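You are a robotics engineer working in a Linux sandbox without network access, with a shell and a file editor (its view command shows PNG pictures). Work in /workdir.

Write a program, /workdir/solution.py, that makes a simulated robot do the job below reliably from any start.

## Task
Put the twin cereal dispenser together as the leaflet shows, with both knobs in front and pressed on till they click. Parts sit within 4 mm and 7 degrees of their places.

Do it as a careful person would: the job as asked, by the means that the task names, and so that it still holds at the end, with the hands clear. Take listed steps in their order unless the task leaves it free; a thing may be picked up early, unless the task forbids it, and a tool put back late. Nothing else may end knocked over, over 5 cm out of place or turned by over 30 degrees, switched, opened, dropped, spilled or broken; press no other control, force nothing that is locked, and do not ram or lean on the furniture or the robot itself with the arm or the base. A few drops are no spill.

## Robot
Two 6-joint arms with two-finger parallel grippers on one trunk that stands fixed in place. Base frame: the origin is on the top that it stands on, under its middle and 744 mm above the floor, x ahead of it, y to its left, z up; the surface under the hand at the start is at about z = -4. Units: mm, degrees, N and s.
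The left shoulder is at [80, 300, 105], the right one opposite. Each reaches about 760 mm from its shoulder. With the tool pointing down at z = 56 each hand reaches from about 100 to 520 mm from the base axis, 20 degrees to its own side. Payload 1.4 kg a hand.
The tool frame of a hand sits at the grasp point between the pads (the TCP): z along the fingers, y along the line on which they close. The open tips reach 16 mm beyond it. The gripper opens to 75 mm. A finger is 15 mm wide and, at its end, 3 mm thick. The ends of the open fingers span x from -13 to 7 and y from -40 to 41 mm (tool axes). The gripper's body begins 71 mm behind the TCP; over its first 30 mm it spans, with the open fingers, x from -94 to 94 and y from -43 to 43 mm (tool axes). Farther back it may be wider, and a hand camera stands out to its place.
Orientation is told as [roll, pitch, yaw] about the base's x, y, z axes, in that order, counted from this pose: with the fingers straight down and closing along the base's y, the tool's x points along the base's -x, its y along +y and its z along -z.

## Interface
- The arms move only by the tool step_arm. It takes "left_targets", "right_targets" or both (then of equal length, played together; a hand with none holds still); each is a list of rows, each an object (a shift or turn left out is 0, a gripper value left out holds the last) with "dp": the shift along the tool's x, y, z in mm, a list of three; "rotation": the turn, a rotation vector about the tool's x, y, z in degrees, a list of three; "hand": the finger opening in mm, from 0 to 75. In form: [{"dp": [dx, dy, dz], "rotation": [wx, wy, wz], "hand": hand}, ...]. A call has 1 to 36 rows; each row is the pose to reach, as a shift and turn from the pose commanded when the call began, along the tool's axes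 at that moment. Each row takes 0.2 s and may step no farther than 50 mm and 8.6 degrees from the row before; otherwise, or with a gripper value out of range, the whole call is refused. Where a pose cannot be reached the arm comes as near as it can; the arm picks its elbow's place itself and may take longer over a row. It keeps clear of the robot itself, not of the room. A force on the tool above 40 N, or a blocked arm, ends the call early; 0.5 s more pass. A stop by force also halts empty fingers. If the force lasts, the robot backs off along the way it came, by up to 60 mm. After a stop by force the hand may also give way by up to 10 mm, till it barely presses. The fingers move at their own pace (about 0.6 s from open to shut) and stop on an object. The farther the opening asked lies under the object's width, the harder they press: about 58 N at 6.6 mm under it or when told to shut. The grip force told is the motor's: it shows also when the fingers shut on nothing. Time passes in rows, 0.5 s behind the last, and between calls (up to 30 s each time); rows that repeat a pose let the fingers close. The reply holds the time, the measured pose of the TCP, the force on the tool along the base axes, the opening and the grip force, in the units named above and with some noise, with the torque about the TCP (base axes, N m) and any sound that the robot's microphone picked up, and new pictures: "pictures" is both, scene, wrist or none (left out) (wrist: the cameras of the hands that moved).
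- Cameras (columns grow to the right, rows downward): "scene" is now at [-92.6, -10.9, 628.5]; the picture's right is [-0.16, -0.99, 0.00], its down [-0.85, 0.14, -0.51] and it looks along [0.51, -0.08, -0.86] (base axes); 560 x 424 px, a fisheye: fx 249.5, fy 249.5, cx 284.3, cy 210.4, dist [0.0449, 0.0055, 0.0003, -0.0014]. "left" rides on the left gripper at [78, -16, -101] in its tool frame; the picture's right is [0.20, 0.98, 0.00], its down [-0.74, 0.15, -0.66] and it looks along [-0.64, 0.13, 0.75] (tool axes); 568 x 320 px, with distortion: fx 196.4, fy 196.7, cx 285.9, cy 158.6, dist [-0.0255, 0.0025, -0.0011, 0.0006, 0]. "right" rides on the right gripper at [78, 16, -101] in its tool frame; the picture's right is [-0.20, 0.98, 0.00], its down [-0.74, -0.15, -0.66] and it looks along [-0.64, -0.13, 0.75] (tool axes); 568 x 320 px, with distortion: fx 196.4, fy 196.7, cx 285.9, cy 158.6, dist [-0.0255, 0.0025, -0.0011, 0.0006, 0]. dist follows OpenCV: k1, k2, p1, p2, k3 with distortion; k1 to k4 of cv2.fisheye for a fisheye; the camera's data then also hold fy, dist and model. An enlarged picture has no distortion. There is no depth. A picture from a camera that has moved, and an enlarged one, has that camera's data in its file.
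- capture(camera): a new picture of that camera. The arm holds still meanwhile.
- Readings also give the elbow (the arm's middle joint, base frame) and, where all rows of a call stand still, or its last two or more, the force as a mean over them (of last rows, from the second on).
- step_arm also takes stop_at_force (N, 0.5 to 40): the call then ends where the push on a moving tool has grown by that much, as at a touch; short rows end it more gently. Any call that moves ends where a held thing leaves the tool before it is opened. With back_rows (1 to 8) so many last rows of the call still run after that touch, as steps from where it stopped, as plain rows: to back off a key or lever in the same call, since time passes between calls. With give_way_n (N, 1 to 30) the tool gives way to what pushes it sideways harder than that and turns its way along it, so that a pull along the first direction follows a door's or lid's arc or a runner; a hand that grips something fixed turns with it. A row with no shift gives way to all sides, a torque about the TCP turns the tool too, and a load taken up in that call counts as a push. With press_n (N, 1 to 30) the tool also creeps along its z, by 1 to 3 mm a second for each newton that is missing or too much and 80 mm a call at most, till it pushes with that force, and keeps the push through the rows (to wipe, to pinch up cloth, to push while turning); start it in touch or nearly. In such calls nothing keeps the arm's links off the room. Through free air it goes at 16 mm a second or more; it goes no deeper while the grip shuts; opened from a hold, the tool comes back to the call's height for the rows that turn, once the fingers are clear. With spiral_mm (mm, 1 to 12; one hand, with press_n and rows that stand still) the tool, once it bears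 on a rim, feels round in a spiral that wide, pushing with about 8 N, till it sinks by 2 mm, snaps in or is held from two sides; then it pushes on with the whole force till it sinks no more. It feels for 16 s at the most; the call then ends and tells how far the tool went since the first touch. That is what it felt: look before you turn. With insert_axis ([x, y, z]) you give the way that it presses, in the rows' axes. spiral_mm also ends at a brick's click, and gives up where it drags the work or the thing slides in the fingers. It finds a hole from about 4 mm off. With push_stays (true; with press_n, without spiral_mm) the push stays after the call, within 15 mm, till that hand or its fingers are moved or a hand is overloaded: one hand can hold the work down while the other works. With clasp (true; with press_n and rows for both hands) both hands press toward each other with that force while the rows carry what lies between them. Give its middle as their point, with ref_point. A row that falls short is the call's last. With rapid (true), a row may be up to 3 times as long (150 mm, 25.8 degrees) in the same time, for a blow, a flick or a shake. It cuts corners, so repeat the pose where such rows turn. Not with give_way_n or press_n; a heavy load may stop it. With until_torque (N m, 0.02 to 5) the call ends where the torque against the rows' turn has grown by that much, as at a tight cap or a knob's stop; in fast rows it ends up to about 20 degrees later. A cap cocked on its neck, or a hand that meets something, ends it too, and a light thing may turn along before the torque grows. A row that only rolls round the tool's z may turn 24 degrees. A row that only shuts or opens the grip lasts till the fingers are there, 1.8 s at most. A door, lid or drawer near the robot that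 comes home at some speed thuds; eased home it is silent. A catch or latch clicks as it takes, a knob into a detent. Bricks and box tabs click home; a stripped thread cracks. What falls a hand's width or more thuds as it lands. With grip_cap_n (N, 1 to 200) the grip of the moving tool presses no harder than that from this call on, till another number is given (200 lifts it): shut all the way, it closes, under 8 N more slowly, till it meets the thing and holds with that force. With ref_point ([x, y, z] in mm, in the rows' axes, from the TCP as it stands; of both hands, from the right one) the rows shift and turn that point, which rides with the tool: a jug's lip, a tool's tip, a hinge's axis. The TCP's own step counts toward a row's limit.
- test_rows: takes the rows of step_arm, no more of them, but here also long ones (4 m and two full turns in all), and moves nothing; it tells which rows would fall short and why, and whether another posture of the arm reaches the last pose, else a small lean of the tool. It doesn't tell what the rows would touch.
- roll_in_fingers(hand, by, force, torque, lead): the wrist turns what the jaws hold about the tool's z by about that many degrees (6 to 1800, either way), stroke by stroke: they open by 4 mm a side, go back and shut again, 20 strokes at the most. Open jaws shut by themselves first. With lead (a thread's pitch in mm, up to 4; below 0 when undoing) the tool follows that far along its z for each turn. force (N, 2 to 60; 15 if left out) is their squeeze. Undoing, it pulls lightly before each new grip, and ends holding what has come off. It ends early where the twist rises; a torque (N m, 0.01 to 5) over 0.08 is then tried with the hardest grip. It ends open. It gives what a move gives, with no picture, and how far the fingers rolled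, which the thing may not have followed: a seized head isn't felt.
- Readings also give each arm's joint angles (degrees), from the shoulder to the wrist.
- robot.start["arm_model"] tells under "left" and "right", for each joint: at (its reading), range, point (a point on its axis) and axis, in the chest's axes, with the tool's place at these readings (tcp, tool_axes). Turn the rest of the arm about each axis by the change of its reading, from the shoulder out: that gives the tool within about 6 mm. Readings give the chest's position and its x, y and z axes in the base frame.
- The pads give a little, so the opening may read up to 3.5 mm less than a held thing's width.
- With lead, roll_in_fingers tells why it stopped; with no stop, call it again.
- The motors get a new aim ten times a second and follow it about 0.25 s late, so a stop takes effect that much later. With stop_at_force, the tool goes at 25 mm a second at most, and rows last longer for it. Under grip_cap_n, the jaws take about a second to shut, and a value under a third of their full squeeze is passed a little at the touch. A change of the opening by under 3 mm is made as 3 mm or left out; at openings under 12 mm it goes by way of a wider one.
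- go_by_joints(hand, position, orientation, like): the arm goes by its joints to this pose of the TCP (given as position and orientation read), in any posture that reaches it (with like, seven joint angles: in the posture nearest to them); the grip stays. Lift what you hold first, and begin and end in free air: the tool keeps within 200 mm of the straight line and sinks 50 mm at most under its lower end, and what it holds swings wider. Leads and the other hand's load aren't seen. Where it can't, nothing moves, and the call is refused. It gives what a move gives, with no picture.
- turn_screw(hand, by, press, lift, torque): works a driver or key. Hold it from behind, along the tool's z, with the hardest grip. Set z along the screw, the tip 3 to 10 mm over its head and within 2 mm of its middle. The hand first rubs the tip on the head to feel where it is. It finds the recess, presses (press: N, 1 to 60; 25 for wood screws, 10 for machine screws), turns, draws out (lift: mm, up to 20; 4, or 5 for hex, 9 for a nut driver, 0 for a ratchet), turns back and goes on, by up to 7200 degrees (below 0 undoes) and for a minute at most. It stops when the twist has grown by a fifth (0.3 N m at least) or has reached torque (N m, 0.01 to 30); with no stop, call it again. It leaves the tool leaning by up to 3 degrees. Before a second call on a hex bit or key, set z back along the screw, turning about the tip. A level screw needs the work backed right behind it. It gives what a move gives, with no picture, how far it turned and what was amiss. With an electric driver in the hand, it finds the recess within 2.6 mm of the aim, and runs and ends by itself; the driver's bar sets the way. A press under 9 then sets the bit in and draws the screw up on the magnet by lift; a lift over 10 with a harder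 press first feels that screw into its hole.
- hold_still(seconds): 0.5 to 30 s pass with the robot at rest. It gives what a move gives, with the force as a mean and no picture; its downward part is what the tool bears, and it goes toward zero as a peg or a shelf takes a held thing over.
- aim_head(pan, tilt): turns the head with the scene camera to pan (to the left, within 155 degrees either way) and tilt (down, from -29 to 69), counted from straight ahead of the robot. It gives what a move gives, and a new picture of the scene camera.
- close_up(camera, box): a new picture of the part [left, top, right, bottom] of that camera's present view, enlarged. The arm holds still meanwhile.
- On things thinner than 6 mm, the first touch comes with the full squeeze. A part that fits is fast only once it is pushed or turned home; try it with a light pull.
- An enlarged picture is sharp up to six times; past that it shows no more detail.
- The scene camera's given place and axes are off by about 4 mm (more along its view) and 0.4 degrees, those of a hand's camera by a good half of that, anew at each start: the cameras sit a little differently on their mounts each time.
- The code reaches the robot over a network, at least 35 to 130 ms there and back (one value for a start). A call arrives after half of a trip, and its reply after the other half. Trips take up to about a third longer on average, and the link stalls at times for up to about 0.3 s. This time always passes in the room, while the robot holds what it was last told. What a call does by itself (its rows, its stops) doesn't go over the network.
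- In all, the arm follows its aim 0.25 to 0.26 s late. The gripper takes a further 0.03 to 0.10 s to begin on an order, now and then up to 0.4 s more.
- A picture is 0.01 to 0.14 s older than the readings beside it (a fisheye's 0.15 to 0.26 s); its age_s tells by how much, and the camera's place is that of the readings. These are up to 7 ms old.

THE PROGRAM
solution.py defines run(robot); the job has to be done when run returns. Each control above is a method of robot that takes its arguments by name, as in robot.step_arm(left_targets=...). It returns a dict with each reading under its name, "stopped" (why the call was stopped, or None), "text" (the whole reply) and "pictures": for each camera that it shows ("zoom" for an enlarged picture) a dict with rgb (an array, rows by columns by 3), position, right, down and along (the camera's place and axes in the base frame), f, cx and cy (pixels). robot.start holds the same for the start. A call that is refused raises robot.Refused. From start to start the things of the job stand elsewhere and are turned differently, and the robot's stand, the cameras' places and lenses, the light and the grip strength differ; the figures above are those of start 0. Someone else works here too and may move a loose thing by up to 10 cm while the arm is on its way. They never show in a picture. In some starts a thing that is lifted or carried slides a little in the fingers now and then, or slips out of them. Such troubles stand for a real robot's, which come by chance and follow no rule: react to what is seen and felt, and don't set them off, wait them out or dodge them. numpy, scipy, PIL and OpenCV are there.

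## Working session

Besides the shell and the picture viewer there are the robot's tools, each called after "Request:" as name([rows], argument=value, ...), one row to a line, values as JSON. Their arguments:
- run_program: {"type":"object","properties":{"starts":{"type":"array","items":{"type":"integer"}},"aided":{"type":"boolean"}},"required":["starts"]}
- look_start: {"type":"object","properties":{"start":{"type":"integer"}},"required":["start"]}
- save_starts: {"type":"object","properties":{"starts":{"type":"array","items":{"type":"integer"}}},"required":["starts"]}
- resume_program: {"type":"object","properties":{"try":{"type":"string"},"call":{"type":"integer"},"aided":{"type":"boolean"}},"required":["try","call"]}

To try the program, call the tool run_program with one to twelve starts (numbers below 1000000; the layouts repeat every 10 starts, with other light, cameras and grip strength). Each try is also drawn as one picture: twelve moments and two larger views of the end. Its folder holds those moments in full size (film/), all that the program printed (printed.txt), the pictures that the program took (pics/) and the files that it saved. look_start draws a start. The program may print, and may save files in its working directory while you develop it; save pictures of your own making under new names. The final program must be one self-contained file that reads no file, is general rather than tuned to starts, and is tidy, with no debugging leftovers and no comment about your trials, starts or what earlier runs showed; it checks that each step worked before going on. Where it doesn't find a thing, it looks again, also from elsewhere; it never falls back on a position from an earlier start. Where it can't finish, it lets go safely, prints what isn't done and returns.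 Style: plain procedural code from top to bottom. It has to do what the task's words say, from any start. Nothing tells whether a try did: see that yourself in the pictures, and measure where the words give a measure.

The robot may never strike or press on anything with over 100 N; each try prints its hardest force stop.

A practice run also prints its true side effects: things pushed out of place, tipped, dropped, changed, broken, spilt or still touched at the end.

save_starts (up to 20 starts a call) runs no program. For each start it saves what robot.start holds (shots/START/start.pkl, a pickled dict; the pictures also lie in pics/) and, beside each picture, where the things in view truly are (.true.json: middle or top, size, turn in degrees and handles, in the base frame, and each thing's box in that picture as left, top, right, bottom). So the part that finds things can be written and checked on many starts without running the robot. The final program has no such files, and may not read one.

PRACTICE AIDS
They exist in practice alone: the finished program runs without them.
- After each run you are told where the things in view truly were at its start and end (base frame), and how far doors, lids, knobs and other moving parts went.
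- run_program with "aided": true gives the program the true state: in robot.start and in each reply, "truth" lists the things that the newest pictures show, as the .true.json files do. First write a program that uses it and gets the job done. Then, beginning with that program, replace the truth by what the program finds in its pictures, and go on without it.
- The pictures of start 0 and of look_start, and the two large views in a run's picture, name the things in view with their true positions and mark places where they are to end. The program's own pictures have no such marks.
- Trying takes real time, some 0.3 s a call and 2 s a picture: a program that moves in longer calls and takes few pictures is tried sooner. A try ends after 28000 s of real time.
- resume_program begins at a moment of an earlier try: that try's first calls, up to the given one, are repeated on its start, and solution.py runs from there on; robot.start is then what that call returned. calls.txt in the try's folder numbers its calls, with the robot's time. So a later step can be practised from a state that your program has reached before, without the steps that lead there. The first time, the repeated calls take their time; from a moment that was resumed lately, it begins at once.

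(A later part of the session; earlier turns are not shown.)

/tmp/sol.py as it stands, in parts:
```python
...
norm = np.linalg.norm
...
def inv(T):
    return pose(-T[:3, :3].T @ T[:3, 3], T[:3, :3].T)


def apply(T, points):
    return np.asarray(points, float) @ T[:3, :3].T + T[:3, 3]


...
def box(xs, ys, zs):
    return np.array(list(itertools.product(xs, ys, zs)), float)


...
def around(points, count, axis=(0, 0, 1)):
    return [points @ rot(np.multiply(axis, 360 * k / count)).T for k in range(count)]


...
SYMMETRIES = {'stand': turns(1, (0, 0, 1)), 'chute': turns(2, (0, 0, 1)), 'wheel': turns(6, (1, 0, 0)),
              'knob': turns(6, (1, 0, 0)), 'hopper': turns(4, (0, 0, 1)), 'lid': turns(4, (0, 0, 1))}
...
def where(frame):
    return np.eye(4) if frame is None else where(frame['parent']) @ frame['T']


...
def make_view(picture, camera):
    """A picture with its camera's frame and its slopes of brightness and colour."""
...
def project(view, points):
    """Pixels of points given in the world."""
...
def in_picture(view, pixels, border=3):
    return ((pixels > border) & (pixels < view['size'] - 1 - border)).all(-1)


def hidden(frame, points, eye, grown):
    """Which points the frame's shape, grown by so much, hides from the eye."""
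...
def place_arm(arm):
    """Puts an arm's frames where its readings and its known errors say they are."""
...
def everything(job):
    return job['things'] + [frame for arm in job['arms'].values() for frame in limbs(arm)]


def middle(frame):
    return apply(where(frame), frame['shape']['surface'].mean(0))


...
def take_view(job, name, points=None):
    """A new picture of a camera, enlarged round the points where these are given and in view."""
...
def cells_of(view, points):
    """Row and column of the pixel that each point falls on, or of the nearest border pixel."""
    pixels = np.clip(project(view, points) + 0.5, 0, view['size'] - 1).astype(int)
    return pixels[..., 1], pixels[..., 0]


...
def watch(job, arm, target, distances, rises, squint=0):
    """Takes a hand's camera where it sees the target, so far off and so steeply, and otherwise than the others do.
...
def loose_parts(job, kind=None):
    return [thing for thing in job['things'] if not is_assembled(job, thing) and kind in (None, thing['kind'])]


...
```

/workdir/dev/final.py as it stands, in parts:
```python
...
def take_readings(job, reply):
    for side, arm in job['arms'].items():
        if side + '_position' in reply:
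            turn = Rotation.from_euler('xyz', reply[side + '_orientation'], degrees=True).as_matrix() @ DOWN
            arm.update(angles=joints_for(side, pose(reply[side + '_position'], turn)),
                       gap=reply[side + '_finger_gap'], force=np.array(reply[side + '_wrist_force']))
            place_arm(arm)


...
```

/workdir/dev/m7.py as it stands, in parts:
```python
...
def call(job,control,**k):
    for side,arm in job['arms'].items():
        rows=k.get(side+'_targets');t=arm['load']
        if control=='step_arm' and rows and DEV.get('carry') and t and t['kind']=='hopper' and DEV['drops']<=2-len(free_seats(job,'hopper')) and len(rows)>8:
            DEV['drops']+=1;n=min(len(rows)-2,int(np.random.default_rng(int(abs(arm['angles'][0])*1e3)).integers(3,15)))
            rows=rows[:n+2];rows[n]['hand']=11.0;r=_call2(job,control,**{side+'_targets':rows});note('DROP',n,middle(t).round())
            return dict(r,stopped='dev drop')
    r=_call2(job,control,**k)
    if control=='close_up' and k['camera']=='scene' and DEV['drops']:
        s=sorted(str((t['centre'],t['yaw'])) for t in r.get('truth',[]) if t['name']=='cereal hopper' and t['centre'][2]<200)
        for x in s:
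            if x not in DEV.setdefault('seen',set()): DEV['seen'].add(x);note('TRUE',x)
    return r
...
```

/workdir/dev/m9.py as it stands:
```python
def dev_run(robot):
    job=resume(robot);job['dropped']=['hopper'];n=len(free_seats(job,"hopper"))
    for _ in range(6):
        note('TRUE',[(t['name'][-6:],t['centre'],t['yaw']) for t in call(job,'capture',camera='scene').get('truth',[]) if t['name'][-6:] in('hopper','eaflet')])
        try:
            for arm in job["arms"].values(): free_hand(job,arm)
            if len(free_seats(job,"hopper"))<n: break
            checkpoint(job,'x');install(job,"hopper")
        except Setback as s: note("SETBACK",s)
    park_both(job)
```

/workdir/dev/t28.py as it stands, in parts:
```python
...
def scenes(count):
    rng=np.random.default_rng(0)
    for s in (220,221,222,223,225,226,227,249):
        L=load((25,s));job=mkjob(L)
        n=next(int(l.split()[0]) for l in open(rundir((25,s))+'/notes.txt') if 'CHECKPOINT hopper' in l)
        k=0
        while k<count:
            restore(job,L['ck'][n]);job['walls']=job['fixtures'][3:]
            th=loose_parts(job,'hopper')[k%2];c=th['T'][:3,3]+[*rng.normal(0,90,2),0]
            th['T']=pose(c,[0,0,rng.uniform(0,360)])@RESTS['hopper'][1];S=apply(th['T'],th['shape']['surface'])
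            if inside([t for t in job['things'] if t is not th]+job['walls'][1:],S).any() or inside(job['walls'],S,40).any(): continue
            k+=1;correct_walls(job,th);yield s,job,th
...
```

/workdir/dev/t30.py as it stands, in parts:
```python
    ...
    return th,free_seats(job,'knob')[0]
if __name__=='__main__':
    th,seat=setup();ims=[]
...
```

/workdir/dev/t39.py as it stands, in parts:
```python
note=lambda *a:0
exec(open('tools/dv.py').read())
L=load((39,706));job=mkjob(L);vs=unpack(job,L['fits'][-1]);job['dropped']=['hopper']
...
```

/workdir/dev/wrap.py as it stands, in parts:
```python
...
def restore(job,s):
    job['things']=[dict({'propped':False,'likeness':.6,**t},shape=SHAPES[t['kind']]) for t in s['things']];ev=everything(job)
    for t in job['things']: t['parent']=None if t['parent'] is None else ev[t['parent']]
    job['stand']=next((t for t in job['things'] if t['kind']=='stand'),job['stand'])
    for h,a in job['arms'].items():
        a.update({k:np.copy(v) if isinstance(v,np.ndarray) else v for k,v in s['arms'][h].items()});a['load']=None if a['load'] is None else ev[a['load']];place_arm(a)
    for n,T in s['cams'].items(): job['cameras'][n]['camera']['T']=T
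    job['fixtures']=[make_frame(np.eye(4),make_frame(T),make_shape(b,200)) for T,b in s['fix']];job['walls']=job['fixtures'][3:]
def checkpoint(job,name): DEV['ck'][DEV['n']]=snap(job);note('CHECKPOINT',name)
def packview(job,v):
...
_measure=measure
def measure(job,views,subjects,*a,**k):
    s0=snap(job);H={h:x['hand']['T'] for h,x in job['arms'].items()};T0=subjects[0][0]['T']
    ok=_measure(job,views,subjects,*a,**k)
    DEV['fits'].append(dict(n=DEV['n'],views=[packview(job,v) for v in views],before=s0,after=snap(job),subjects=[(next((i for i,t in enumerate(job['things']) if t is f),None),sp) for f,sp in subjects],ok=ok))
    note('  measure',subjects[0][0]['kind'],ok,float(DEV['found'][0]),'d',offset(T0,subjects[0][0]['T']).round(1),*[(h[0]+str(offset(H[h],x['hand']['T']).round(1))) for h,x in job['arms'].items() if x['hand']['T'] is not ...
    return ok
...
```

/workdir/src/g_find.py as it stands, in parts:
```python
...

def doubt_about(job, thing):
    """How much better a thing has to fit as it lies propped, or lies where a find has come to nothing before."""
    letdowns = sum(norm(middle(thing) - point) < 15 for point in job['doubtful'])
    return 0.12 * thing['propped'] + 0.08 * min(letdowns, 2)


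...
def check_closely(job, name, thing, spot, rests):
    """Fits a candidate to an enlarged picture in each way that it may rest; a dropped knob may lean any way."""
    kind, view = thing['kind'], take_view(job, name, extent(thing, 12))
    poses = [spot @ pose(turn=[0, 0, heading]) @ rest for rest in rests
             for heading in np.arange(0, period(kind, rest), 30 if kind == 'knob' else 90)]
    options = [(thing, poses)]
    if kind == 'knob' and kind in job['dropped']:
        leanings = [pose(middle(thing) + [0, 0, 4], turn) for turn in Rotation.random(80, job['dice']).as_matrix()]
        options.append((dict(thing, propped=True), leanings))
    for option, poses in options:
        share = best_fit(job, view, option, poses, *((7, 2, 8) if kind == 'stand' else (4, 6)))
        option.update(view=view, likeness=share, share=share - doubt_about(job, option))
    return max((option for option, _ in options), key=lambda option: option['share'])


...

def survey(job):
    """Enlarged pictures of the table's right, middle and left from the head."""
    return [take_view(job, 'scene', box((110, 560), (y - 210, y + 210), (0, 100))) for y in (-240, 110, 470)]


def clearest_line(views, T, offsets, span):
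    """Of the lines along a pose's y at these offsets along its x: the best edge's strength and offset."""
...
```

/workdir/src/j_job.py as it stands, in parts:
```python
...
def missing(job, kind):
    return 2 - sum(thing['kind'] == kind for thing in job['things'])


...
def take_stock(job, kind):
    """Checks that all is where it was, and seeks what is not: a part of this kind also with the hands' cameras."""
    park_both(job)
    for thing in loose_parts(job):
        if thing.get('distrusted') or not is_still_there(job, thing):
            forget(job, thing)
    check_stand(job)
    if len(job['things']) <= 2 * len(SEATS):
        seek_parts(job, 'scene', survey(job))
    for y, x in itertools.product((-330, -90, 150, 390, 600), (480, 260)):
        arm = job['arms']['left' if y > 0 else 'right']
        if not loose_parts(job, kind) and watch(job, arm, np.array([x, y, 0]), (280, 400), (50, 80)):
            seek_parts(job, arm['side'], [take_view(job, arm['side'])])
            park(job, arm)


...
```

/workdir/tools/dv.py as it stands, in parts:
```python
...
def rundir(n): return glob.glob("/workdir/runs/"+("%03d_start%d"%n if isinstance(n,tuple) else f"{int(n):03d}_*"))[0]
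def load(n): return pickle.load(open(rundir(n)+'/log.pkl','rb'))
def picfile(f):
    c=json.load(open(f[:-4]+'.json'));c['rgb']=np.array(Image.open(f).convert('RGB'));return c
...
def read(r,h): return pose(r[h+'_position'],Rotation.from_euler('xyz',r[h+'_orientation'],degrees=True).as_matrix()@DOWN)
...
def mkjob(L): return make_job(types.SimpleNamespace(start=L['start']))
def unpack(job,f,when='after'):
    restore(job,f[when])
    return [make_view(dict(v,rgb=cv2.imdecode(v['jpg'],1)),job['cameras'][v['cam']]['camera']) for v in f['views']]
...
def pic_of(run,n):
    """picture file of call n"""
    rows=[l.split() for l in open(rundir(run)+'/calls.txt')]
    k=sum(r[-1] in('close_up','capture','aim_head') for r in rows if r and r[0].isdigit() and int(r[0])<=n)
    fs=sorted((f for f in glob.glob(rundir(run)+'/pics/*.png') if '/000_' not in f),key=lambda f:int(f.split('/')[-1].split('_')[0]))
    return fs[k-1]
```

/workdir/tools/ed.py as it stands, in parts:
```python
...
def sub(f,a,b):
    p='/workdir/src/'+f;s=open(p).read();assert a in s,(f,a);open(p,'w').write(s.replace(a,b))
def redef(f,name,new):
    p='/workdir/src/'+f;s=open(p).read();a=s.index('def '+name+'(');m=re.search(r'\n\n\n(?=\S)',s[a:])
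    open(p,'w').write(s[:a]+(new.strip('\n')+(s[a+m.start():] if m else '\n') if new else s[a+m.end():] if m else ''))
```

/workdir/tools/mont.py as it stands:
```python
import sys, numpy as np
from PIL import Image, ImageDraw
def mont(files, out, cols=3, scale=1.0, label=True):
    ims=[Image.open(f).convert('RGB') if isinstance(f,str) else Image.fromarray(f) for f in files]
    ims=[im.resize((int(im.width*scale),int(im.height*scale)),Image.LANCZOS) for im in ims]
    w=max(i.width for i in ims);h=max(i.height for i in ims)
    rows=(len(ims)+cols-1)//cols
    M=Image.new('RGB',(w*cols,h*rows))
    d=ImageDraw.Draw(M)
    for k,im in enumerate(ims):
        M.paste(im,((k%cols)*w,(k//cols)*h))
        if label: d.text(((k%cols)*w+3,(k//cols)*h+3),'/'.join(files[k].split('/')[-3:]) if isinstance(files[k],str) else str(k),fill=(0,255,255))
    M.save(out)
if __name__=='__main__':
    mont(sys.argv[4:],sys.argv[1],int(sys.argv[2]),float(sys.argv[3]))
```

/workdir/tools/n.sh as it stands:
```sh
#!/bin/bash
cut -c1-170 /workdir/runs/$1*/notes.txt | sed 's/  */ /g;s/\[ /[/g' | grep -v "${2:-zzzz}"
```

View /workdir/v/a.png

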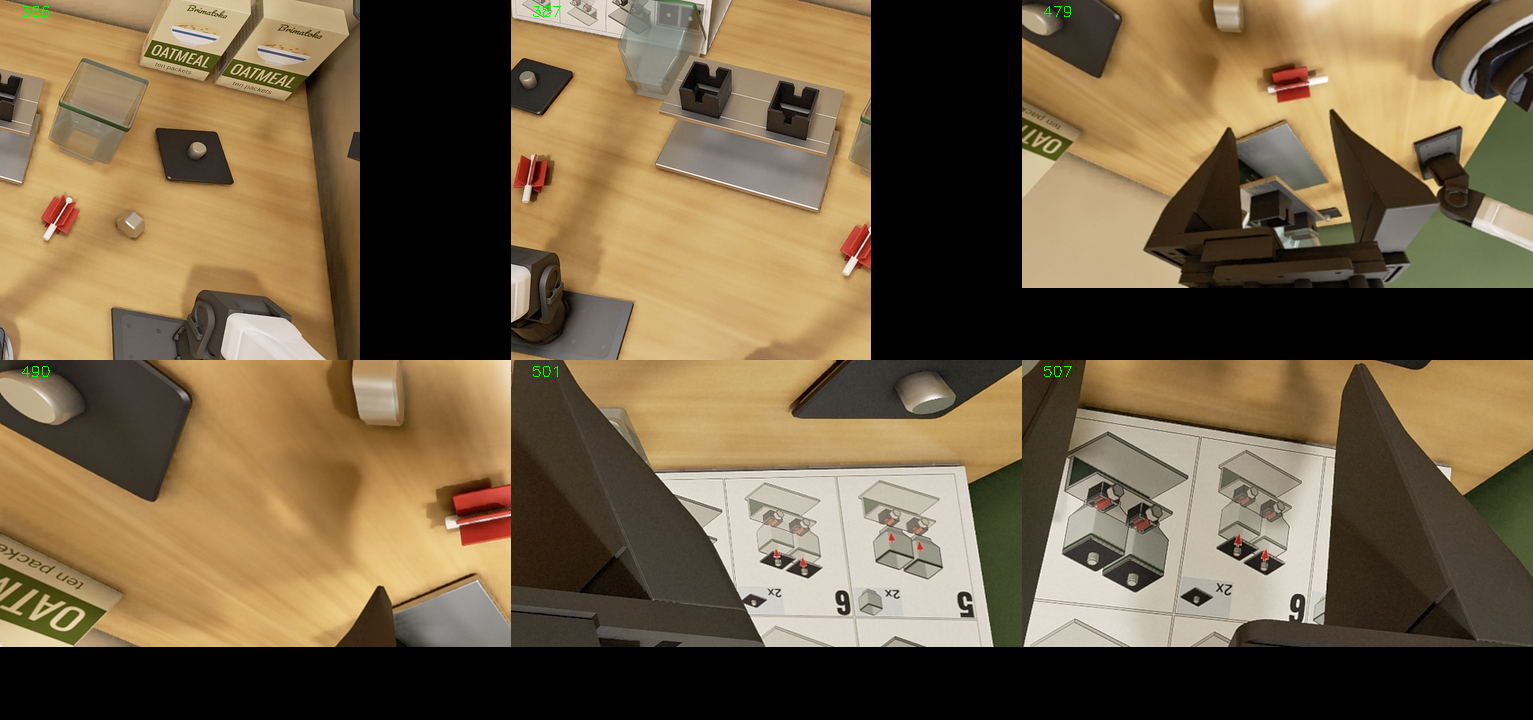

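```bash
cd /workdir; cat > dev/t43.py <<'E'
note=lambda *a:0
exec(open('tools/dv.py').read())
import os
def band_cols(job,view,thing):
    eye=where(view['camera'])[:3,3];A=[];B=[]
    for turn in SYMMETRIES['hopper']:
        T=where(thing)@turn
        if apply(inv(T),eye)[0]>55:
            band,wall=(apply(T,box((55.3,),range(-45,46,6),(z,))) for z in (145.3,134))
            ok=in_picture(view,project(view,band))&in_picture(view,project(view,wall))&(norm(project(view,band)-project(view,wall),axis=1)>3)
            for f in everything(job):
                if f is not thing: ok&=~hidden(f,band,eye,2)
            A+=list(view['smooth'][cells_of(view,band[ok])]);B+=list(view['smooth'][cells_of(view,wall[ok])])
    return np.array(A),np.array(B)
if __name__=='__main__':
  for d in sorted(glob.glob('runs/0[234]*'))[::2]:
    if not os.path.exists(d+'/log.pkl') or d<'runs/024': continue
    L=pickle.load(open(d+'/log.pkl','rb'));job=mkjob(L);C=[]
    for f in L['fits']:
        if not f.get('ok') or f['subjects'][0][0] is None or f['after']['things'][f['subjects'][0][0]]['kind']!='hopper': continue
        for v in unpack(job,f):
            A,B=band_cols(job,v,job['things'][f['subjects'][0][0]])
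            if len(A)>5: C.append(np.median(A,0))
        if len(C)>8: break
    if C: print(d[5:].replace('_start',':'),np.median(C,0).astype(int).tolist(),end='; ')
E
python3 dev/t43.py
```

```text
024:210 [51, 72, 45]; 024:212 [70, 103, 60]; 024:214 [52, 85, 48]; 024:216 [41, 63, 33]; 024:218 [40, 54, 22]; 024:229 [43, 67, 38]; 025:221 [69, 102, 57]; 025:223 [33, 51, 24]; 025:225 [55, 89, 52]; 025:227 [33, 49, 25]; 025:249 [50, 84, 47]; 027:224 [67, 96, 52]; 028:231 [54, 72, 33]; 028:233 [51, 84, 46]; 028:236 [59, 87, 45]; 028:238 [43, 66, 35]; 030:231 [146, 170, 133]; 031:141 [53, 76, 39]; 031:143 [36, 55, 28]; 031:146 [40, 60, 30]; 031:148 [30, 43, 16]; 032:140 [31, 46, 18]; 037:301 [49, 77, 42]; 037:601 [40, 57, 25]; 037:608 [45, 69, 38]; 040:706 [28, 39, 17]; 042:706 [57, 82, 52]; 043:701 [49, 82, 46]; 043:705 [50, 78, 48]; 043:707 [38, 62, 39]; 043:709 [35, 46, 16]; 
```

```bash
cd /workdir; cat > dev/t44.py <<'E'
__name__='x';exec(open('dev/t43.py').read())
def view_at(job,L,run,n):
    for m,c,k,r,a in L['log'][:n]:
        for h,arm in job['arms'].items():
            if h+'_finger_gap' in r: arm['gap']=r[h+'_finger_gap']
    for h,arm in job['arms'].items(): arm.update(angles=a[h]['angles'],errors=a[h]['errors']);place_arm(arm)
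    return make_view(picfile(pic_of(run,n)),job['cameras'][k['camera']]['camera']),k['camera'],[t['centre'] for t in r.get('truth',[]) if t['name']=='cereal hopper']
def green(C): return (C[:,1]+4)/(C[:,[0,2]].max(1)+4)
if len(sys.argv)<2:
 for d in sorted(glob.glob('runs/043*')+glob.glob('runs/031*')):
    run=(int(d[5:8]),int(d[14:]));L=load(run);job=mkjob(L);notes=open(d+'/notes.txt').read().splitlines();last=[]
    for l in notes:
        w=l.replace('[',' ').replace(']',' ').split()
        if 'CHECKPOINT' in l: last=[]
        if 'best_fit hopper' in l: last.append((int(w[0]),float(w[4]),np.array(w[5:8],float)))
        if 'plan hopper' in l:
            n=int(w[0]);p=np.array(w[7:9],float);f=next((f for f in L['fits'] if f['n']>n),None)
            c=[x for x in last if norm(x[2][:2]-p)<1.6]
            if not c or not f: continue
            restore(job,f['before']);th=min(loose_parts(job,'hopper'),key=lambda t:norm(t['T'][:2,3]-p))
            v,cam,tr=view_at(job,L,run,c[-1][0]);A,B=band_cols(job,v,th)
            real=any(norm(apply(th['T'],[0,0,75])-t)<25 for t in tr)
            if real and th['T'][2,2]>.99 and len(A) and np.mean(green(A)>1.15)>.9: continue
            print(run[1],c[-1][0],cam[0],'REAL' if real else 'fake',c[-1][1],'t%d'%np.degrees(np.arccos(np.clip(th['T'][2,2],-1,1))),len(A),*(['%.2f %.2f | %.2f'%(np.median(green(A)),np.median(green(B)),np.mean((green(A)>1.1)&(green(A)>green(B)+.1)))] if len(A) else []))
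E
python3 dev/t44.py
```

```text
141 298 s REAL 0.72 t0 32 1.17 0.84 | 0.53
141 1222 s REAL 0.73 t0 32 1.22 0.90 | 0.75
141 4448 s REAL 0.61 t90 32 1.39 0.90 | 0.94
142 1855 s REAL 0.58 t79 16 1.66 1.01 | 1.00
142 2120 s REAL 0.64 t90 32 1.64 0.92 | 0.97
142 2208 s REAL 0.56 t0 32 1.29 0.91 | 0.50
142 2423 r fake 0.37 t90 3 0.88 0.88 | 0.00
142 2724 s REAL 0.56 t90 32 1.34 0.87 | 0.56
142 2991 s REAL 0.58 t90 32 1.32 0.91 | 0.62
143 293 s REAL 0.76 t0 32 1.25 0.93 | 0.56
143 320 s REAL 0.69 t0 32 1.29 0.98 | 0.72
143 1904 r fake 0.42 t90 9 0.90 0.99 | 0.00
143 2030 r fake 0.48 t179 16 0.59 0.98 | 0.00
143 2292 l fake 0.38 t90 32 0.99 0.99 | 0.00
143 3015 r fake 0.39 t90 8 0.97 1.00 | 0.00
143 3350 r fake 0.6 t178 0
145 250 s REAL 0.71 t0 32 1.39 1.00 | 0.62
145 643 s REAL 0.67 t0 32 1.46 0.97 | 0.81
145 1239 r fake 0.36 t90 8 0.72 0.86 | 0.00
145 1781 r fake 0.36 t180 11 0.80 0.79 | 0.00
145 2353 r fake 0.35 t90 8 0.96 0.70 | 0.00
145 2551 r fake 0.53 t84 16 0.87 0.92 | 0.00
145 4094 r fake 0.38 t90 0
146 194 s REAL 0.7 t0 32 1.25 0.95 | 1.00
146 309 l fake 0.59 t169 15 0.95 0.96 | 0.00
146 608 r REAL 0.65 t78 27 1.40 0.93 | 1.00
146 700 s REAL 0.64 t90 32 1.19 0.87 | 0.50
147 823 l REAL 0.74 t89 32 1.46 0.97 | 0.91
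147 911 r REAL 0.38 t90 16 0.99 1.22 | 0.00
148 166 s REAL 0.68 t0 32 1.23 0.91 | 1.00
148 203 s REAL 0.65 t79 32 1.54 0.98 | 1.00
149 573 s REAL 0.73 t0 32 1.13 0.90 | 0.50
149 842 s REAL 0.57 t90 16 1.49 0.93 | 1.00
149 987 s REAL 0.64 t90 32 1.24 0.85 | 0.50
149 1037 s REAL 0.69 t0 32 1.24 0.95 | 0.81
149 1960 l fake 0.36 t90 32 0.88 0.87 | 0.00
149 2439 l REAL 0.54 t75 16 1.61 1.00 | 1.00
149 2616 s REAL 0.59 t90 32 1.19 0.89 | 0.56
700 356 s REAL 0.71 t0 32 1.21 0.88 | 0.66
700 507 l fake 0.62 t92 32 0.94 0.95 | 0.00
700 1074 l fake 0.61 t31 2 0.97 0.94 | 0.00
700 1118 r fake 0.4 t32 5 0.82 0.82 | 0.00
700 1305 l fake 0.4 t90 0
700 2307 l fake 0.49 t32 0
700 2482 r fake 0.35 t32 11 0.86 0.83 | 0.00
700 2623 l fake 0.64 t38 2 0.97 0.98 | 0.00
700 2772 r fake 0.38 t32 0
701 269 s REAL 0.7 t0 32 1.15 0.86 | 0.50
701 302 s REAL 0.62 t90 32 1.39 0.93 | 0.91
701 648 s fake 0.64 t180 32 0.83 0.76 | 0.00
701 857 s REAL 0.56 t90 32 1.16 0.90 | 0.56
701 970 s REAL 0.7 t0 32 1.04 0.79 | 0.31
701 1027 s REAL 0.67 t0 32 1.24 0.90 | 0.75
701 1066 r fake 0.38 t48 23 0.88 0.82 | 0.00
701 1416 s REAL 0.57 t89 18 1.43 0.96 | 1.00
701 1584 s REAL 0.55 t90 32 1.20 0.90 | 0.66
701 1842 s REAL 0.72 t0 32 1.02 0.81 | 0.34
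702 215 s REAL 0.63 t75 32 1.54 1.02 | 1.00
702 303 s REAL 0.65 t89 32 1.42 0.99 | 0.81
702 1150 s REAL 0.66 t174 32 1.35 0.84 | 0.53
702 1486 s fake 0.63 t180 32 0.93 0.80 | 0.00
702 1780 s REAL 0.57 t90 32 1.34 0.93 | 0.81
705 261 s REAL 0.65 t0 32 1.33 0.94 | 0.62
705 296 s REAL 0.65 t66 32 1.50 1.04 | 1.00
705 341 s REAL 0.73 t0 32 1.39 0.92 | 0.72
705 374 s REAL 0.62 t90 32 1.52 0.89 | 0.88
705 594 s REAL 0.58 t90 32 1.37 0.89 | 0.75
706 248 s REAL 0.71 t0 32 1.25 0.98 | 0.94
706 279 s REAL 0.71 t0 32 1.24 0.97 | 0.84
707 470 s REAL 0.59 t90 32 1.49 0.96 | 0.84
707 651 s REAL 0.6 t90 32 1.39 0.95 | 0.84
707 737 s REAL 0.72 t61 32 1.37 1.04 | 1.00
708 186 s REAL 0.67 t93 32 1.52 0.92 | 0.97
708 477 s REAL 0.64 t174 32 1.10 0.84 | 0.50
708 706 s REAL 0.59 t180 32 1.03 0.83 | 0.50
708 873 s REAL 0.6 t180 32 1.02 0.83 | 0.50
708 1058 s REAL 0.61 t180 32 1.02 0.83 | 0.50
708 1270 s REAL 0.61 t180 32 1.02 0.83 | 0.50
708 1497 s REAL 0.63 t180 32 1.02 0.83 | 0.50
708 1771 s REAL 0.66 t180 32 1.01 0.83 | 0.50
708 2004 s REAL 0.63 t180 32 1.02 0.83 | 0.50
708 2217 s REAL 0.63 t180 32 1.00 0.83 | 0.50
708 2427 s REAL 0.62 t180 32 1.01 0.83 | 0.50
708 2629 s fake 0.59 t180 32 1.06 0.85 | 0.50
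708 2869 s REAL 0.63 t180 32 0.85 0.78 | 0.00
708 3038 s REAL 0.56 t90 32 1.50 0.92 | 0.88
708 3119 s REAL 0.65 t77 32 1.58 1.01 | 1.00
708 3288 s REAL 0.67 t0 32 1.33 0.92 | 0.69
709 345 s REAL 0.74 t0 32 1.21 0.93 | 0.66
709 386 s REAL 0.59 t90 32 1.24 0.91 | 0.50
709 482 s REAL 0.62 t90 32 1.39 0.90 | 0.66
709 528 s REAL 0.76 t0 32 1.26 0.97 | 0.91
709 871 l REAL 0.61 t70 32 1.44 1.01 | 1.00
```

```bash
cd /workdir; cat > /tmp/e.py <<'E'
exec(open('/workdir/tools/ed.py').read())
redef('g_find.py','doubt_about','''
def band_shown(view, hopper):
    """How clearly, from 0 to 1, a view shows the green band on one side of a hopper's mouth."""
    lines = np.array([around(box((55.3,), range(-45, 46, 6), (height,)), 4) for height in (145.3, 134)])
    red, green, blue = np.moveaxis(view['smooth'][cells_of(view, apply(hopper['T'], lines))] + 4, -1, 0)
    on_band, below = green / np.maximum(red, blue)
    return np.clip(2 * np.clip((on_band - below) / 0.12, 0, 1).mean(1).max() - 0.4, 0, 1)


def doubt_about(job, view, thing):
    """How much better a thing has to fit as it lies propped, where a find came to nothing, or shows no band."""
    letdowns = sum(norm(middle(thing) - point) < 15 for point in job['doubtful'])
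    bandless = thing['kind'] == 'hopper' and 1 - band_shown(view, thing)
    return 0.12 * thing['propped'] + 0.08 * min(letdowns, 2) + 0.2 * bandless
''')
sub('g_find.py','doubt_about(job, thing)','doubt_about(job, view, thing)')
sub('g_find.py','doubt_about(job, option)','doubt_about(job, view, option)')
redef('g_find.py','survey','''
def survey(job):
    """Enlarged pictures of the table's right, middle and left from the head; of its back too once a hopper fell."""
    strips = [((110, 560), (0, 100))] + [((380, 660), (0, 160))] * ('hopper' in job['dropped'])
    return [take_view(job, 'scene', box(xs, (y - 210, y + 210), zs)) for xs, zs in strips for y in (-240, 110, 470)]
''')
sub('j_job.py',"if not loose_parts(job, kind) and watch(","if missing(job, kind) and watch(")
E
python3 /tmp/e.py; python3 - <<'E'
s=open('dev/t44.py').read()
a=s.index("            if real and th");s=s[:a]+"""            b=band_shown(v,th)
            if not real or b<.99: print(run[1],c[-1][0],'REAL' if real else 'fake',c[-1][1],'t%d'%np.degrees(np.arccos(np.clip(th['T'][2,2],-1,1))),'%.2f'%b,end='; ')
"""
open('dev/t44.py','w').write(s)
E
python3 dev/t44.py; echo;  tools/n.sh 043_start708 'camfit\|best_fit\|line_up' | awk '($1>=814 && $1<=857) || ($1>=1026 && $1<=1042)' | cut -c1-130; tools/mk.sh dev/m9.py 043_start700 375
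```

```text
142 2423 fake 0.37 t90 1.00; 143 1904 fake 0.42 t90 0.49; 143 2030 fake 0.48 t179 1.00; 143 2292 fake 0.38 t90 0.00; 143 3015 fake 0.39 t90 1.00; 143 3350 fake 0.6 t178 1.00; 145 1239 fake 0.36 t90 0.00; 145 1781 fake 0.36 t180 0.00; 145 2353 fake 0.35 t90 0.53; 145 2551 fake 0.53 t84 1.00; 145 4094 fake 0.38 t90 0.80; 146 309 fake 0.59 t169 0.00; 147 911 REAL 0.38 t90 0.00; 149 1960 fake 0.36 t90 0.05; 700 507 fake 0.62 t92 0.00; 700 1074 fake 0.61 t31 0.57; 700 1118 fake 0.4 t32 0.00; 700 1305 fake 0.4 t90 0.00; 700 2307 fake 0.49 t32 0.01; 700 2482 fake 0.35 t32 0.56; 700 2623 fake 0.64 t38 0.31; 700 2772 fake 0.38 t32 0.00; 701 648 fake 0.64 t180 1.00; 701 1066 fake 0.38 t48 0.07; 702 1486 fake 0.63 t180 1.00; 708 2629 fake 0.59 t180 1.00; 
814 673s plan hopper right -6.83 142.50 [249. 501.] [174. 16. 55.]
819 706s measure hopper True 0.53 d [0.1 -1.4 0. 0. 0. -0.3] r[-4.3 0.3 2.5 0.2 -0.8 0.4]
827 725s glide 8 [-121.81 -268.25 -96.3 ] sag [0.02 1.63 -3.17 2.07 0.17 -0.13]
828 725s measure hopper True 0.85 d [0. 1.3 0. -0. 0. 0.1] r[-0.6 -0.7 0.2 0.1 -0.1 0.1]
836 747s glide 8 [-116.65 -261.52 -82.41] sag [-0.03 1.92 -3.17 2.4 0.11 0.09]
837 747s measure hopper True 0.86 d [0.1 -0. 0. -0. 0. 0.1] r[-0.6 -0.7 0.2 0.2 0.1 0. ]
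845 764s glide 8 [-116.63 -261.32 -82.04] sag [-0. 1.86 -3.17 2.4 0.09 0.09]
846 764s measure hopper True 0.87 d [-0.1 -0.3 0. -0. 0. 0. ] r[0.4 0.2 -0.6 -0.1 0.1 -0.1]
854 780s glide 8 [-117.58 -262.29 -86.65] sag [-0.01 1.46 -3.17 2.5 0.15 -0.01]
855 781s gap 0 0.00
856 783s gap 81.80 74.80
857 785s SETBACK the fingers did not get hold of the hopper
1026 802s plan hopper right -9.55 155.00 [249. 501.] [232. 108. 55.]
1031 871s measure hopper True 0.87 d [-0. 0.3 0. -0. 0. -0.1] r[0.7 -0.7 0.5 -0. 0. -0.1]
1039 890s glide 8 [-112.96 -276.99 -107.6 ] sag [-0.06 0.9 -1.07 1.39 0.1 -0.14]
1040 890s measure hopper False 0.00 d [0. 0. 0. 0. 0. 0.]
1040 890s measure hopper False 0.00 d [0. 0. 0. 0. 0. 0.]
1041 892s gap 81.80 74.80
1042 894s SETBACK a hopper is not where it was
```

Request:
resume_program(try="043_start700", call=375, aided=true)

```text
start 700: the program ran to its end; ended at 863 s after 562 calls; force stops 0; side effects: none; picture: runs/044_start700/film.png
truly, at the start (base frame, mm): dispenser stand middle [381.0, 75.0, 49.0], turned -99.0 degrees; dispenser chute middle [241.0, 307.0, 23.0], turned -138.0 degrees; paddle wheel middle [259.0, 401.0, 13.0], turned -76.0 degrees; cereal hopper middle [442.0, 312.0, 67.0], turned -94.0 degrees; hopper lid middle [459.0, 490.0, 9.0], turned -101.0 degrees; dispenser chute middle [140.0, 16.0, 23.0], turned -61.0 degrees; paddle wheel middle [222.0, -106.0, 13.0], turned -116.0 degrees; cereal hopper middle [389.0, -148.0, 67.0], turned -110.0 degrees; hopper lid middle [394.0, -343.0, 9.0], turned -85.0 degrees; dispenser knob middle [306.0, 492.0, 8.0], turned -114.0 degrees; dispenser knob middle [233.0, -220.0, 8.0], turned -130.0 degrees; oatmeal box middle [639.0, -340.0, 77.0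], turned -102.0 degrees; oatmeal box middle [609.0, -487.0, 77.0], turned -102.0 degrees; cereal dispenser leaflet middle [694.0, 391.0, 125.0], turned -100.0 degrees
truly, at the end (base frame, mm): dispenser stand middle [381.0, 75.0, 49.0], turned -99.0 degrees; dispenser chute middle [383.0, 140.0, 118.0], turned -99.0 degrees; paddle wheel middle [259.0, 401.0, 13.0], turned -76.0 degrees; cereal hopper middle [383.0, 140.0, 216.0], turned 81.0 degrees; hopper lid middle [459.0, 490.0, 9.0], turned -101.0 degrees; dispenser chute middle [364.0, 13.0, 118.0], turned -99.0 degrees; paddle wheel middle [222.0, -106.0, 13.0], turned -116.0 degrees; cereal hopper middle [389.0, -148.0, 67.0], turned -110.0 degrees; hopper lid middle [394.0, -343.0, 9.0], turned -85.0 degrees; dispenser knob middle [306.0, 492.0, 8.0], turned -114.0 degrees; dispenser knob middle [233.0, -220.0, 8.0], turned -130.0 degrees
```

```bash
cd /workdir; tools/n.sh 044_start700 'camfit\|glide\|best_fit [lswk]\|measure\|best_fit hopper 0.[0-4]\|CHECK\|line_up\|gap' | cut -c1-150 | head -40
```

```text
1 0s TRUE [('hopper', [528.0, 258.0, 53.0], -96.0), ('hopper', [389.0, -148.0, 67.0], -110.0), ('eaflet', [711.0, 391.0, 125.0], -96.0)]
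6 440s best_fit hopper 0.75 [393. -151. 0.] 70 [0. 0. 1.]
18 440s best_fit hopper 0.57 [465. 263. 34.] -7 [-1. -0. 0.]
19 440s best_fit hopper 0.55 [464. 262. 35.] -7 [-1. -0. 0.]
134 508s shove [568.94 165.95 125.93] [554.54 234.45 125.98] [0.58 -0.32 -0.75]
137 516s SETBACK a hopper lay so that no hand could take it
138 516s TRUE [('hopper', [527.0, 294.0, 50.0], -96.0), ('hopper', [389.0, -148.0, 67.0], -110.0), ('eaflet', [711.0, 391.0, 125.0], -96.0)]
142 522s best_fit hopper 0.75 [393. -151. 0.] 70 [0. 0. 1.]
153 522s best_fit hopper 0.56 [456. 299. 54.] -12 [-1. -0. 0.]
153 522s best_fit hopper 0.56 [460. 301. 50.] -9 [-1. -0. 0.]
154 522s best_fit hopper 0.59 [457. 299. 51.] -8 [-1. -0. 0.]
250 592s shove [468.61 235.48 89.72] [483.26 293.67 89.06] [0.35 -0.69 -0.63]
253 600s SETBACK a hopper lay so that no hand could take it
254 600s TRUE [('hopper', [536.0, 322.0, 47.0], -99.0), ('hopper', [389.0, -148.0, 67.0], -110.0), ('eaflet', [718.0, 392.0, 125.0], -95.0)]
259 608s best_fit hopper 0.75 [393. -151. 0.] 70 [0. 0. 1.]
270 608s best_fit hopper 0.59 [469. 331. 55.] -9 [-1. 0. 0.]
270 608s best_fit hopper 0.59 [468. 331. 57.] -163 [-1. -0. -0.]
271 608s best_fit hopper 0.63 [469. 331. 55.] -9 [-1. 0. 0.]
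393 608s plan hopper left -7.87 127.50 [469. 331.] [220. 185. 55.]
413 697s TRUE [('hopper', [180.0, 116.0, 47.0], 154.0), ('hopper', [389.0, -148.0, 67.0], -110.0)]
418 707s best_fit hopper 0.75 [393. -151. 0.] 70 [0. 0. 1.]
423 707s best_fit hopper 0.63 [218. 183. 55.] -116 [-1. 0. 0.]
483 707s plan hopper right 6.73 30.00 [218. 183.] [161. 83. 0.]
504 767s TRUE [('hopper', [155.0, 86.0, 67.0], 48.0), ('hopper', [389.0, -148.0, 67.0], -110.0)]
509 777s best_fit hopper 0.75 [393. -151. 0.] 70 [0. 0. 1.]
514 777s best_fit hopper 0.77 [159. 85. 0.] -43 [0. 0. 1.]
516 777s plan hopper left 13.62 45.00 [159. 85.] [388. 138. 149.]
534 825s watching True [39. 20. 58. 71. -26. -34.]
549 842s down hopper [0.05 0.38 0.33 0.09 -0. -0.33] [0.9 -0.1 0.9]
552 842s short 0.48
558 848s seated hopper [0.21 0.18 0.13 0.71 -0.04 -0.04] 0.68 0.62
559 848s TRUE [('hopper', [383.0, 140.0, 216.0], 81.0), ('hopper', [389.0, -148.0, 67.0], -110.0)]
562 863s real 733 cpu 300
```

```bash
cd /workdir && wc -l src/*.py && cat src/i_move.py
```

```text
   64 src/a_geom.py
   72 src/b_shapes.py
   69 src/c_parts.py
  184 src/d_fit.py
  103 src/e_arm.py
  146 src/f_robot.py
  246 src/g_find.py
  297 src/h_plan.py
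  182 src/i_move.py
  450 src/j_job.py
 1813 total

# ---------------------------------------------------------------- moving

# How many degrees each joint trails its command, and how many N m bend it by a radian.
FRICTION = np.array([0.28, 0.7, 0.75, 0.58, 0.38, 0.3])
STIFFNESS = np.array([80.0, 80, 80, 10, 10, 10])
LEEWAY = ((0, 0, 0), (-5, 5, 0), (-5, -5, 0), (-16, 0, 0), (0, 16, 0), (0, -16, 0))


def rows_for(arm, commands):
    changes = [offset(forward(arm['side'], arm['command']), T) for T in forward(arm['side'], commands)]
    return [{'dp': change[:3].tolist(), 'rotation': change[3:].tolist()} for change in changes]


def short_rows(reply):
    """Numbers of the rows that, as a reply tells, fall short."""
    listed = re.search(r'row ([\d, ]+) \(row', reply['text'])
    return [int(number) for number in listed[1].split(',')] if listed else []


def refusals(job, arm, postures):
    """How many poses on and next to the ways from the first posture to the others lie too near the robot's body."""
    postures = np.vstack([postures, (postures[0] + postures[1:]) / 2])
    tools = forward(arm['side'], motor_angles(arm, postures) + arm['sag'])
    if transformed(tools, arm['hand']['shape']['corners'])[..., 0].min() > 180:
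        return 0
    goals = joints_for(arm['side'], np.array([pose(shift) @ T for T in tools for shift in LEEWAY]))
    commands = np.vstack([np.linspace(arm['command'], goals[0], 7)[1:], goals])
    try:
        reply = call(job, 'test_rows', **{arm['side'] + '_targets': rows_for(arm, commands)})
    except job['robot'].Refused:
        return len(goals)
    return sum(row > 6 for row in short_rows(reply))


def shy_away(job, arm):
    """Takes a hand a little away from the robot's body, next to which it cannot move freely."""
    T = arm['hand']['T']
    way = min((np.array([T[0, 3] - 60, T[1, 3] - y, 40]) for y in (-300, 0, 300)), key=norm)
    call(job, 'step_arm', **{arm['side'] + '_targets': [{'dp': (15 * way @ T[:3, :3] / norm(way)).tolist()}]})


def play(job, arm, commands, gap=None, most_lag=np.inf):
    """Sends the motors through these angles; eases off and gives up where they lag behind by more than so much."""
    side, commands = arm['side'], steps_along([arm['command'], *np.clip(commands, *LIMITS.T)], 3.2)
    for chunk in np.array_split(commands, 1 + len(commands) // 32):
        rows = rows_for(arm, chunk)
        if gap is not None:
            rows[0]['hand'] = float(min(gap, 75))
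        reply = call(job, 'step_arm', **{side + '_targets': rows})
        if "meet the robot's body" in reply['text']:
            shy_away(job, arm)
        if reply['stopped'] or short_rows(reply):
            arm.update(command=arm['angles'], adrift=True)
            raise Setback(f"the {side} arm stopped: {reply['stopped'] or 'out of reach'}")
        arm['command'] = chunk[-1]
        if abs(arm['command'] - arm['angles']).max() > most_lag:
            if arm['adrift']:
                anchor(job, arm, arm['angles'])
            play(job, arm, [arm['angles']])
            arm['sag'] = np.zeros(6)
            raise Setback(f'something is in the way of the {side} arm')


def follow(job, arm, postures, gap=None):
    """Moves through postures, leading each joint by its friction and its sag."""
    angles = motor_angles(arm, np.array(postures))
    commands, way = [], np.zeros(6)
    for before, after in zip([arm['angles'], *angles], angles):
        way = np.where(abs(after - before) > 1e-6, np.sign(after - before), way)
        commands.append(after + arm['sag'] + way * FRICTION)
    play(job, arm, commands, gap, 8)


def anchor(job, arm, command):
    """Makes the commanded pose known again, which it is not at the start and after a stop."""
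    T = forward(arm['side'], command)
    orientation = Rotation.from_matrix(T[:3, :3] @ DOWN).as_euler('xyz', degrees=True)
    call(job, 'go_by_joints', hand=arm['side'], position=T[:3, 3].tolist(), orientation=orientation.tolist())
    arm.update(command=command, adrift=False)


def travel(job, arm, goal, gap=None):
    """Takes an arm through free air to a posture, by a short and low way if it carries something."""
    routes = [find_route(job, arm, goal) for _ in range(1 if arm['load'] is None else 8)]
    routes = [route for route in routes if route is not None]
    if not routes:
        raise Setback(f"there is no free way for the {arm['side']} arm")
    follow(job, arm, min(routes, key=lambda route: effort(job, arm, route)), gap)
    if arm['adrift']:
        anchor(job, arm, arm['command'])
    arm['sag'] += 0.7 * np.clip(goal - arm['posture'], -3, 3)


def park(job, arm):
    """Takes an arm up and out of the head's view of the table."""
    goal = joints_for(arm['side'], tool_pose([280, BASE[arm['side']][1], 440], 0, 82))
    if norm(goal - arm['posture']) > 8:
        travel(job, arm, goal)


def park_both(job):
    for arm in sorted(job['arms'].values(), key=lambda arm: job['dice'].random()):
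        park(job, arm)


def straight(arm, start, goal, size):
    """Postures along a straight way of the tool, both ends included, as far as it is within reach."""
    change = offset(start, goal)
    count = 1 + int(max(norm(change[:3]) / size, norm(change[3:]) / 2))
    postures = joints_for(arm['side'], np.array([moved(start, change * k / count) for k in range(count + 1)]))
    postures = postures[joint_room(motor_angles(arm, postures)) > -2]
    if len(postures) < 2:
        raise Setback(f"the {arm['side']} arm does not reach far enough")
    return postures


def glide(job, arm, start, goal, tolerance):
    """Runs up to the goal, each joint always the same way, till the readings say that it is there."""
    postures = straight(arm, start, goal, 3.5)
    way = postures[-1] - postures[0]
    run_up = np.copysign(np.maximum(abs(way), 0.5), way + 0.05)
    postures -= np.linspace(1, 0, len(postures))[:, None] * (run_up - way)
    line = (goal - start)[:3, 3]
    point = np.zeros(3) if arm['load'] is None else arm['load']['T'][:3, 3]
    for attempt in range(8):
        follow(job, arm, [postures[0], *postures])
        arm['sag'] += (0.5 if attempt else 0.9) * np.clip(postures[-1] - arm['posture'], -1.5, 1.5)
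        miss = (apply(goal, point) - apply(arm['hand']['T'], point)) / (1 + attempt / 8)
        if norm(np.cross(miss, line)) < tolerance * norm(line) and norm(miss) < max(tolerance, 1.3):
            return


def go_on(job, arm, shift, size=2.0):
    """Shifts the tool from where it is, keeping the lead that the motors have now."""
    angles = motor_angles(arm, straight(arm, arm['hand']['T'], pose(shift) @ arm['hand']['T'], size))
    play(job, arm, angles[1:] + arm['command'] - angles[0])


def lead_for_force(arm, point, force):
    """How far the motors have to be led so that this point of the tool pushes with this force."""
    links = link_poses(arm['side'], arm['posture'])
    return np.degrees(np.cross(joint_axes(links), point - links[:6, :3, 3]) @ force / 1000 / STIFFNESS)


def move_to(job, arm, goal, size=5.0):
    follow(job, arm, straight(arm, arm['hand']['T'], goal, size)[1:])


def set_gap(job, arm, gap):
    play(job, arm, [arm['command']] * 2, gap)


def watch(job, arm, target, distances, rises, squint=0):
    """Takes a hand's camera where it sees the target, so far off and so steeply, and otherwise than the others do.

    The camera may look past the target by up to the squint.
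    """
    side, best = arm['side'], (-np.inf, None)
    mount = job['cameras'][side]['camera']['T'][:3, 3]
    eyes = np.array([where(job['cameras'][name]['camera'])[:3, 3] for name in ('scene', OTHER[side])])
    others, cloud = job['things'] + limbs(job['arms'][OTHER[side]]), box(*[(-25, 0, 25)] * 3)
    for _ in range(120):
        aside, distance, rise = job['dice'].uniform(*np.transpose([(-45, 45), distances, rises]))
        heading = bearing(target - BASE[side]) + aside
        sight = (rot([0, 0, heading]) @ rot([0, rise, 0]))[:, 0]
        eye = target - distance * sight
        heading += job['dice'].uniform(-squint, squint)
        posture = joints_for(side, tool_pose(eye, heading + 0.4 * mount[1], 64 - rise) @ pose(-mount))
        at_ease = joint_room(posture) > 10 and abs(posture[4]) < 60 and abs(posture[0] - heading) < 80
        if at_ease and clearances(job, arm, posture, 75).min() > 30:
            links = link_poses(side, posture)[[0, 1, 2, 3, 6, 6]]
            own = [make_frame(T, None, limb['shape']) for limb, T in zip(limbs(arm), links)]
            covered = np.any([hidden(frame, target - 70 * sight + cloud, eye, 0) for frame in others], axis=0).mean()
            in_the_way = np.any([hidden(frame, target + 2 * cloud, eyes[0], 10) for frame in own], axis=0).mean()
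            crosswise = norm(np.cross(sight, target - eyes), axis=1) / norm(target - eyes, axis=1)
            merit = 0.5 * crosswise.sum() - covered - in_the_way - distance / 1000 - abs(posture[4]) / 600
            best = max(best, (merit, posture), key=lambda option: option[0])
    if best[1] is None or find_route(job, arm, best[1]) is None:
        return False
    travel(job, arm, best[1], 75)
    return True
```

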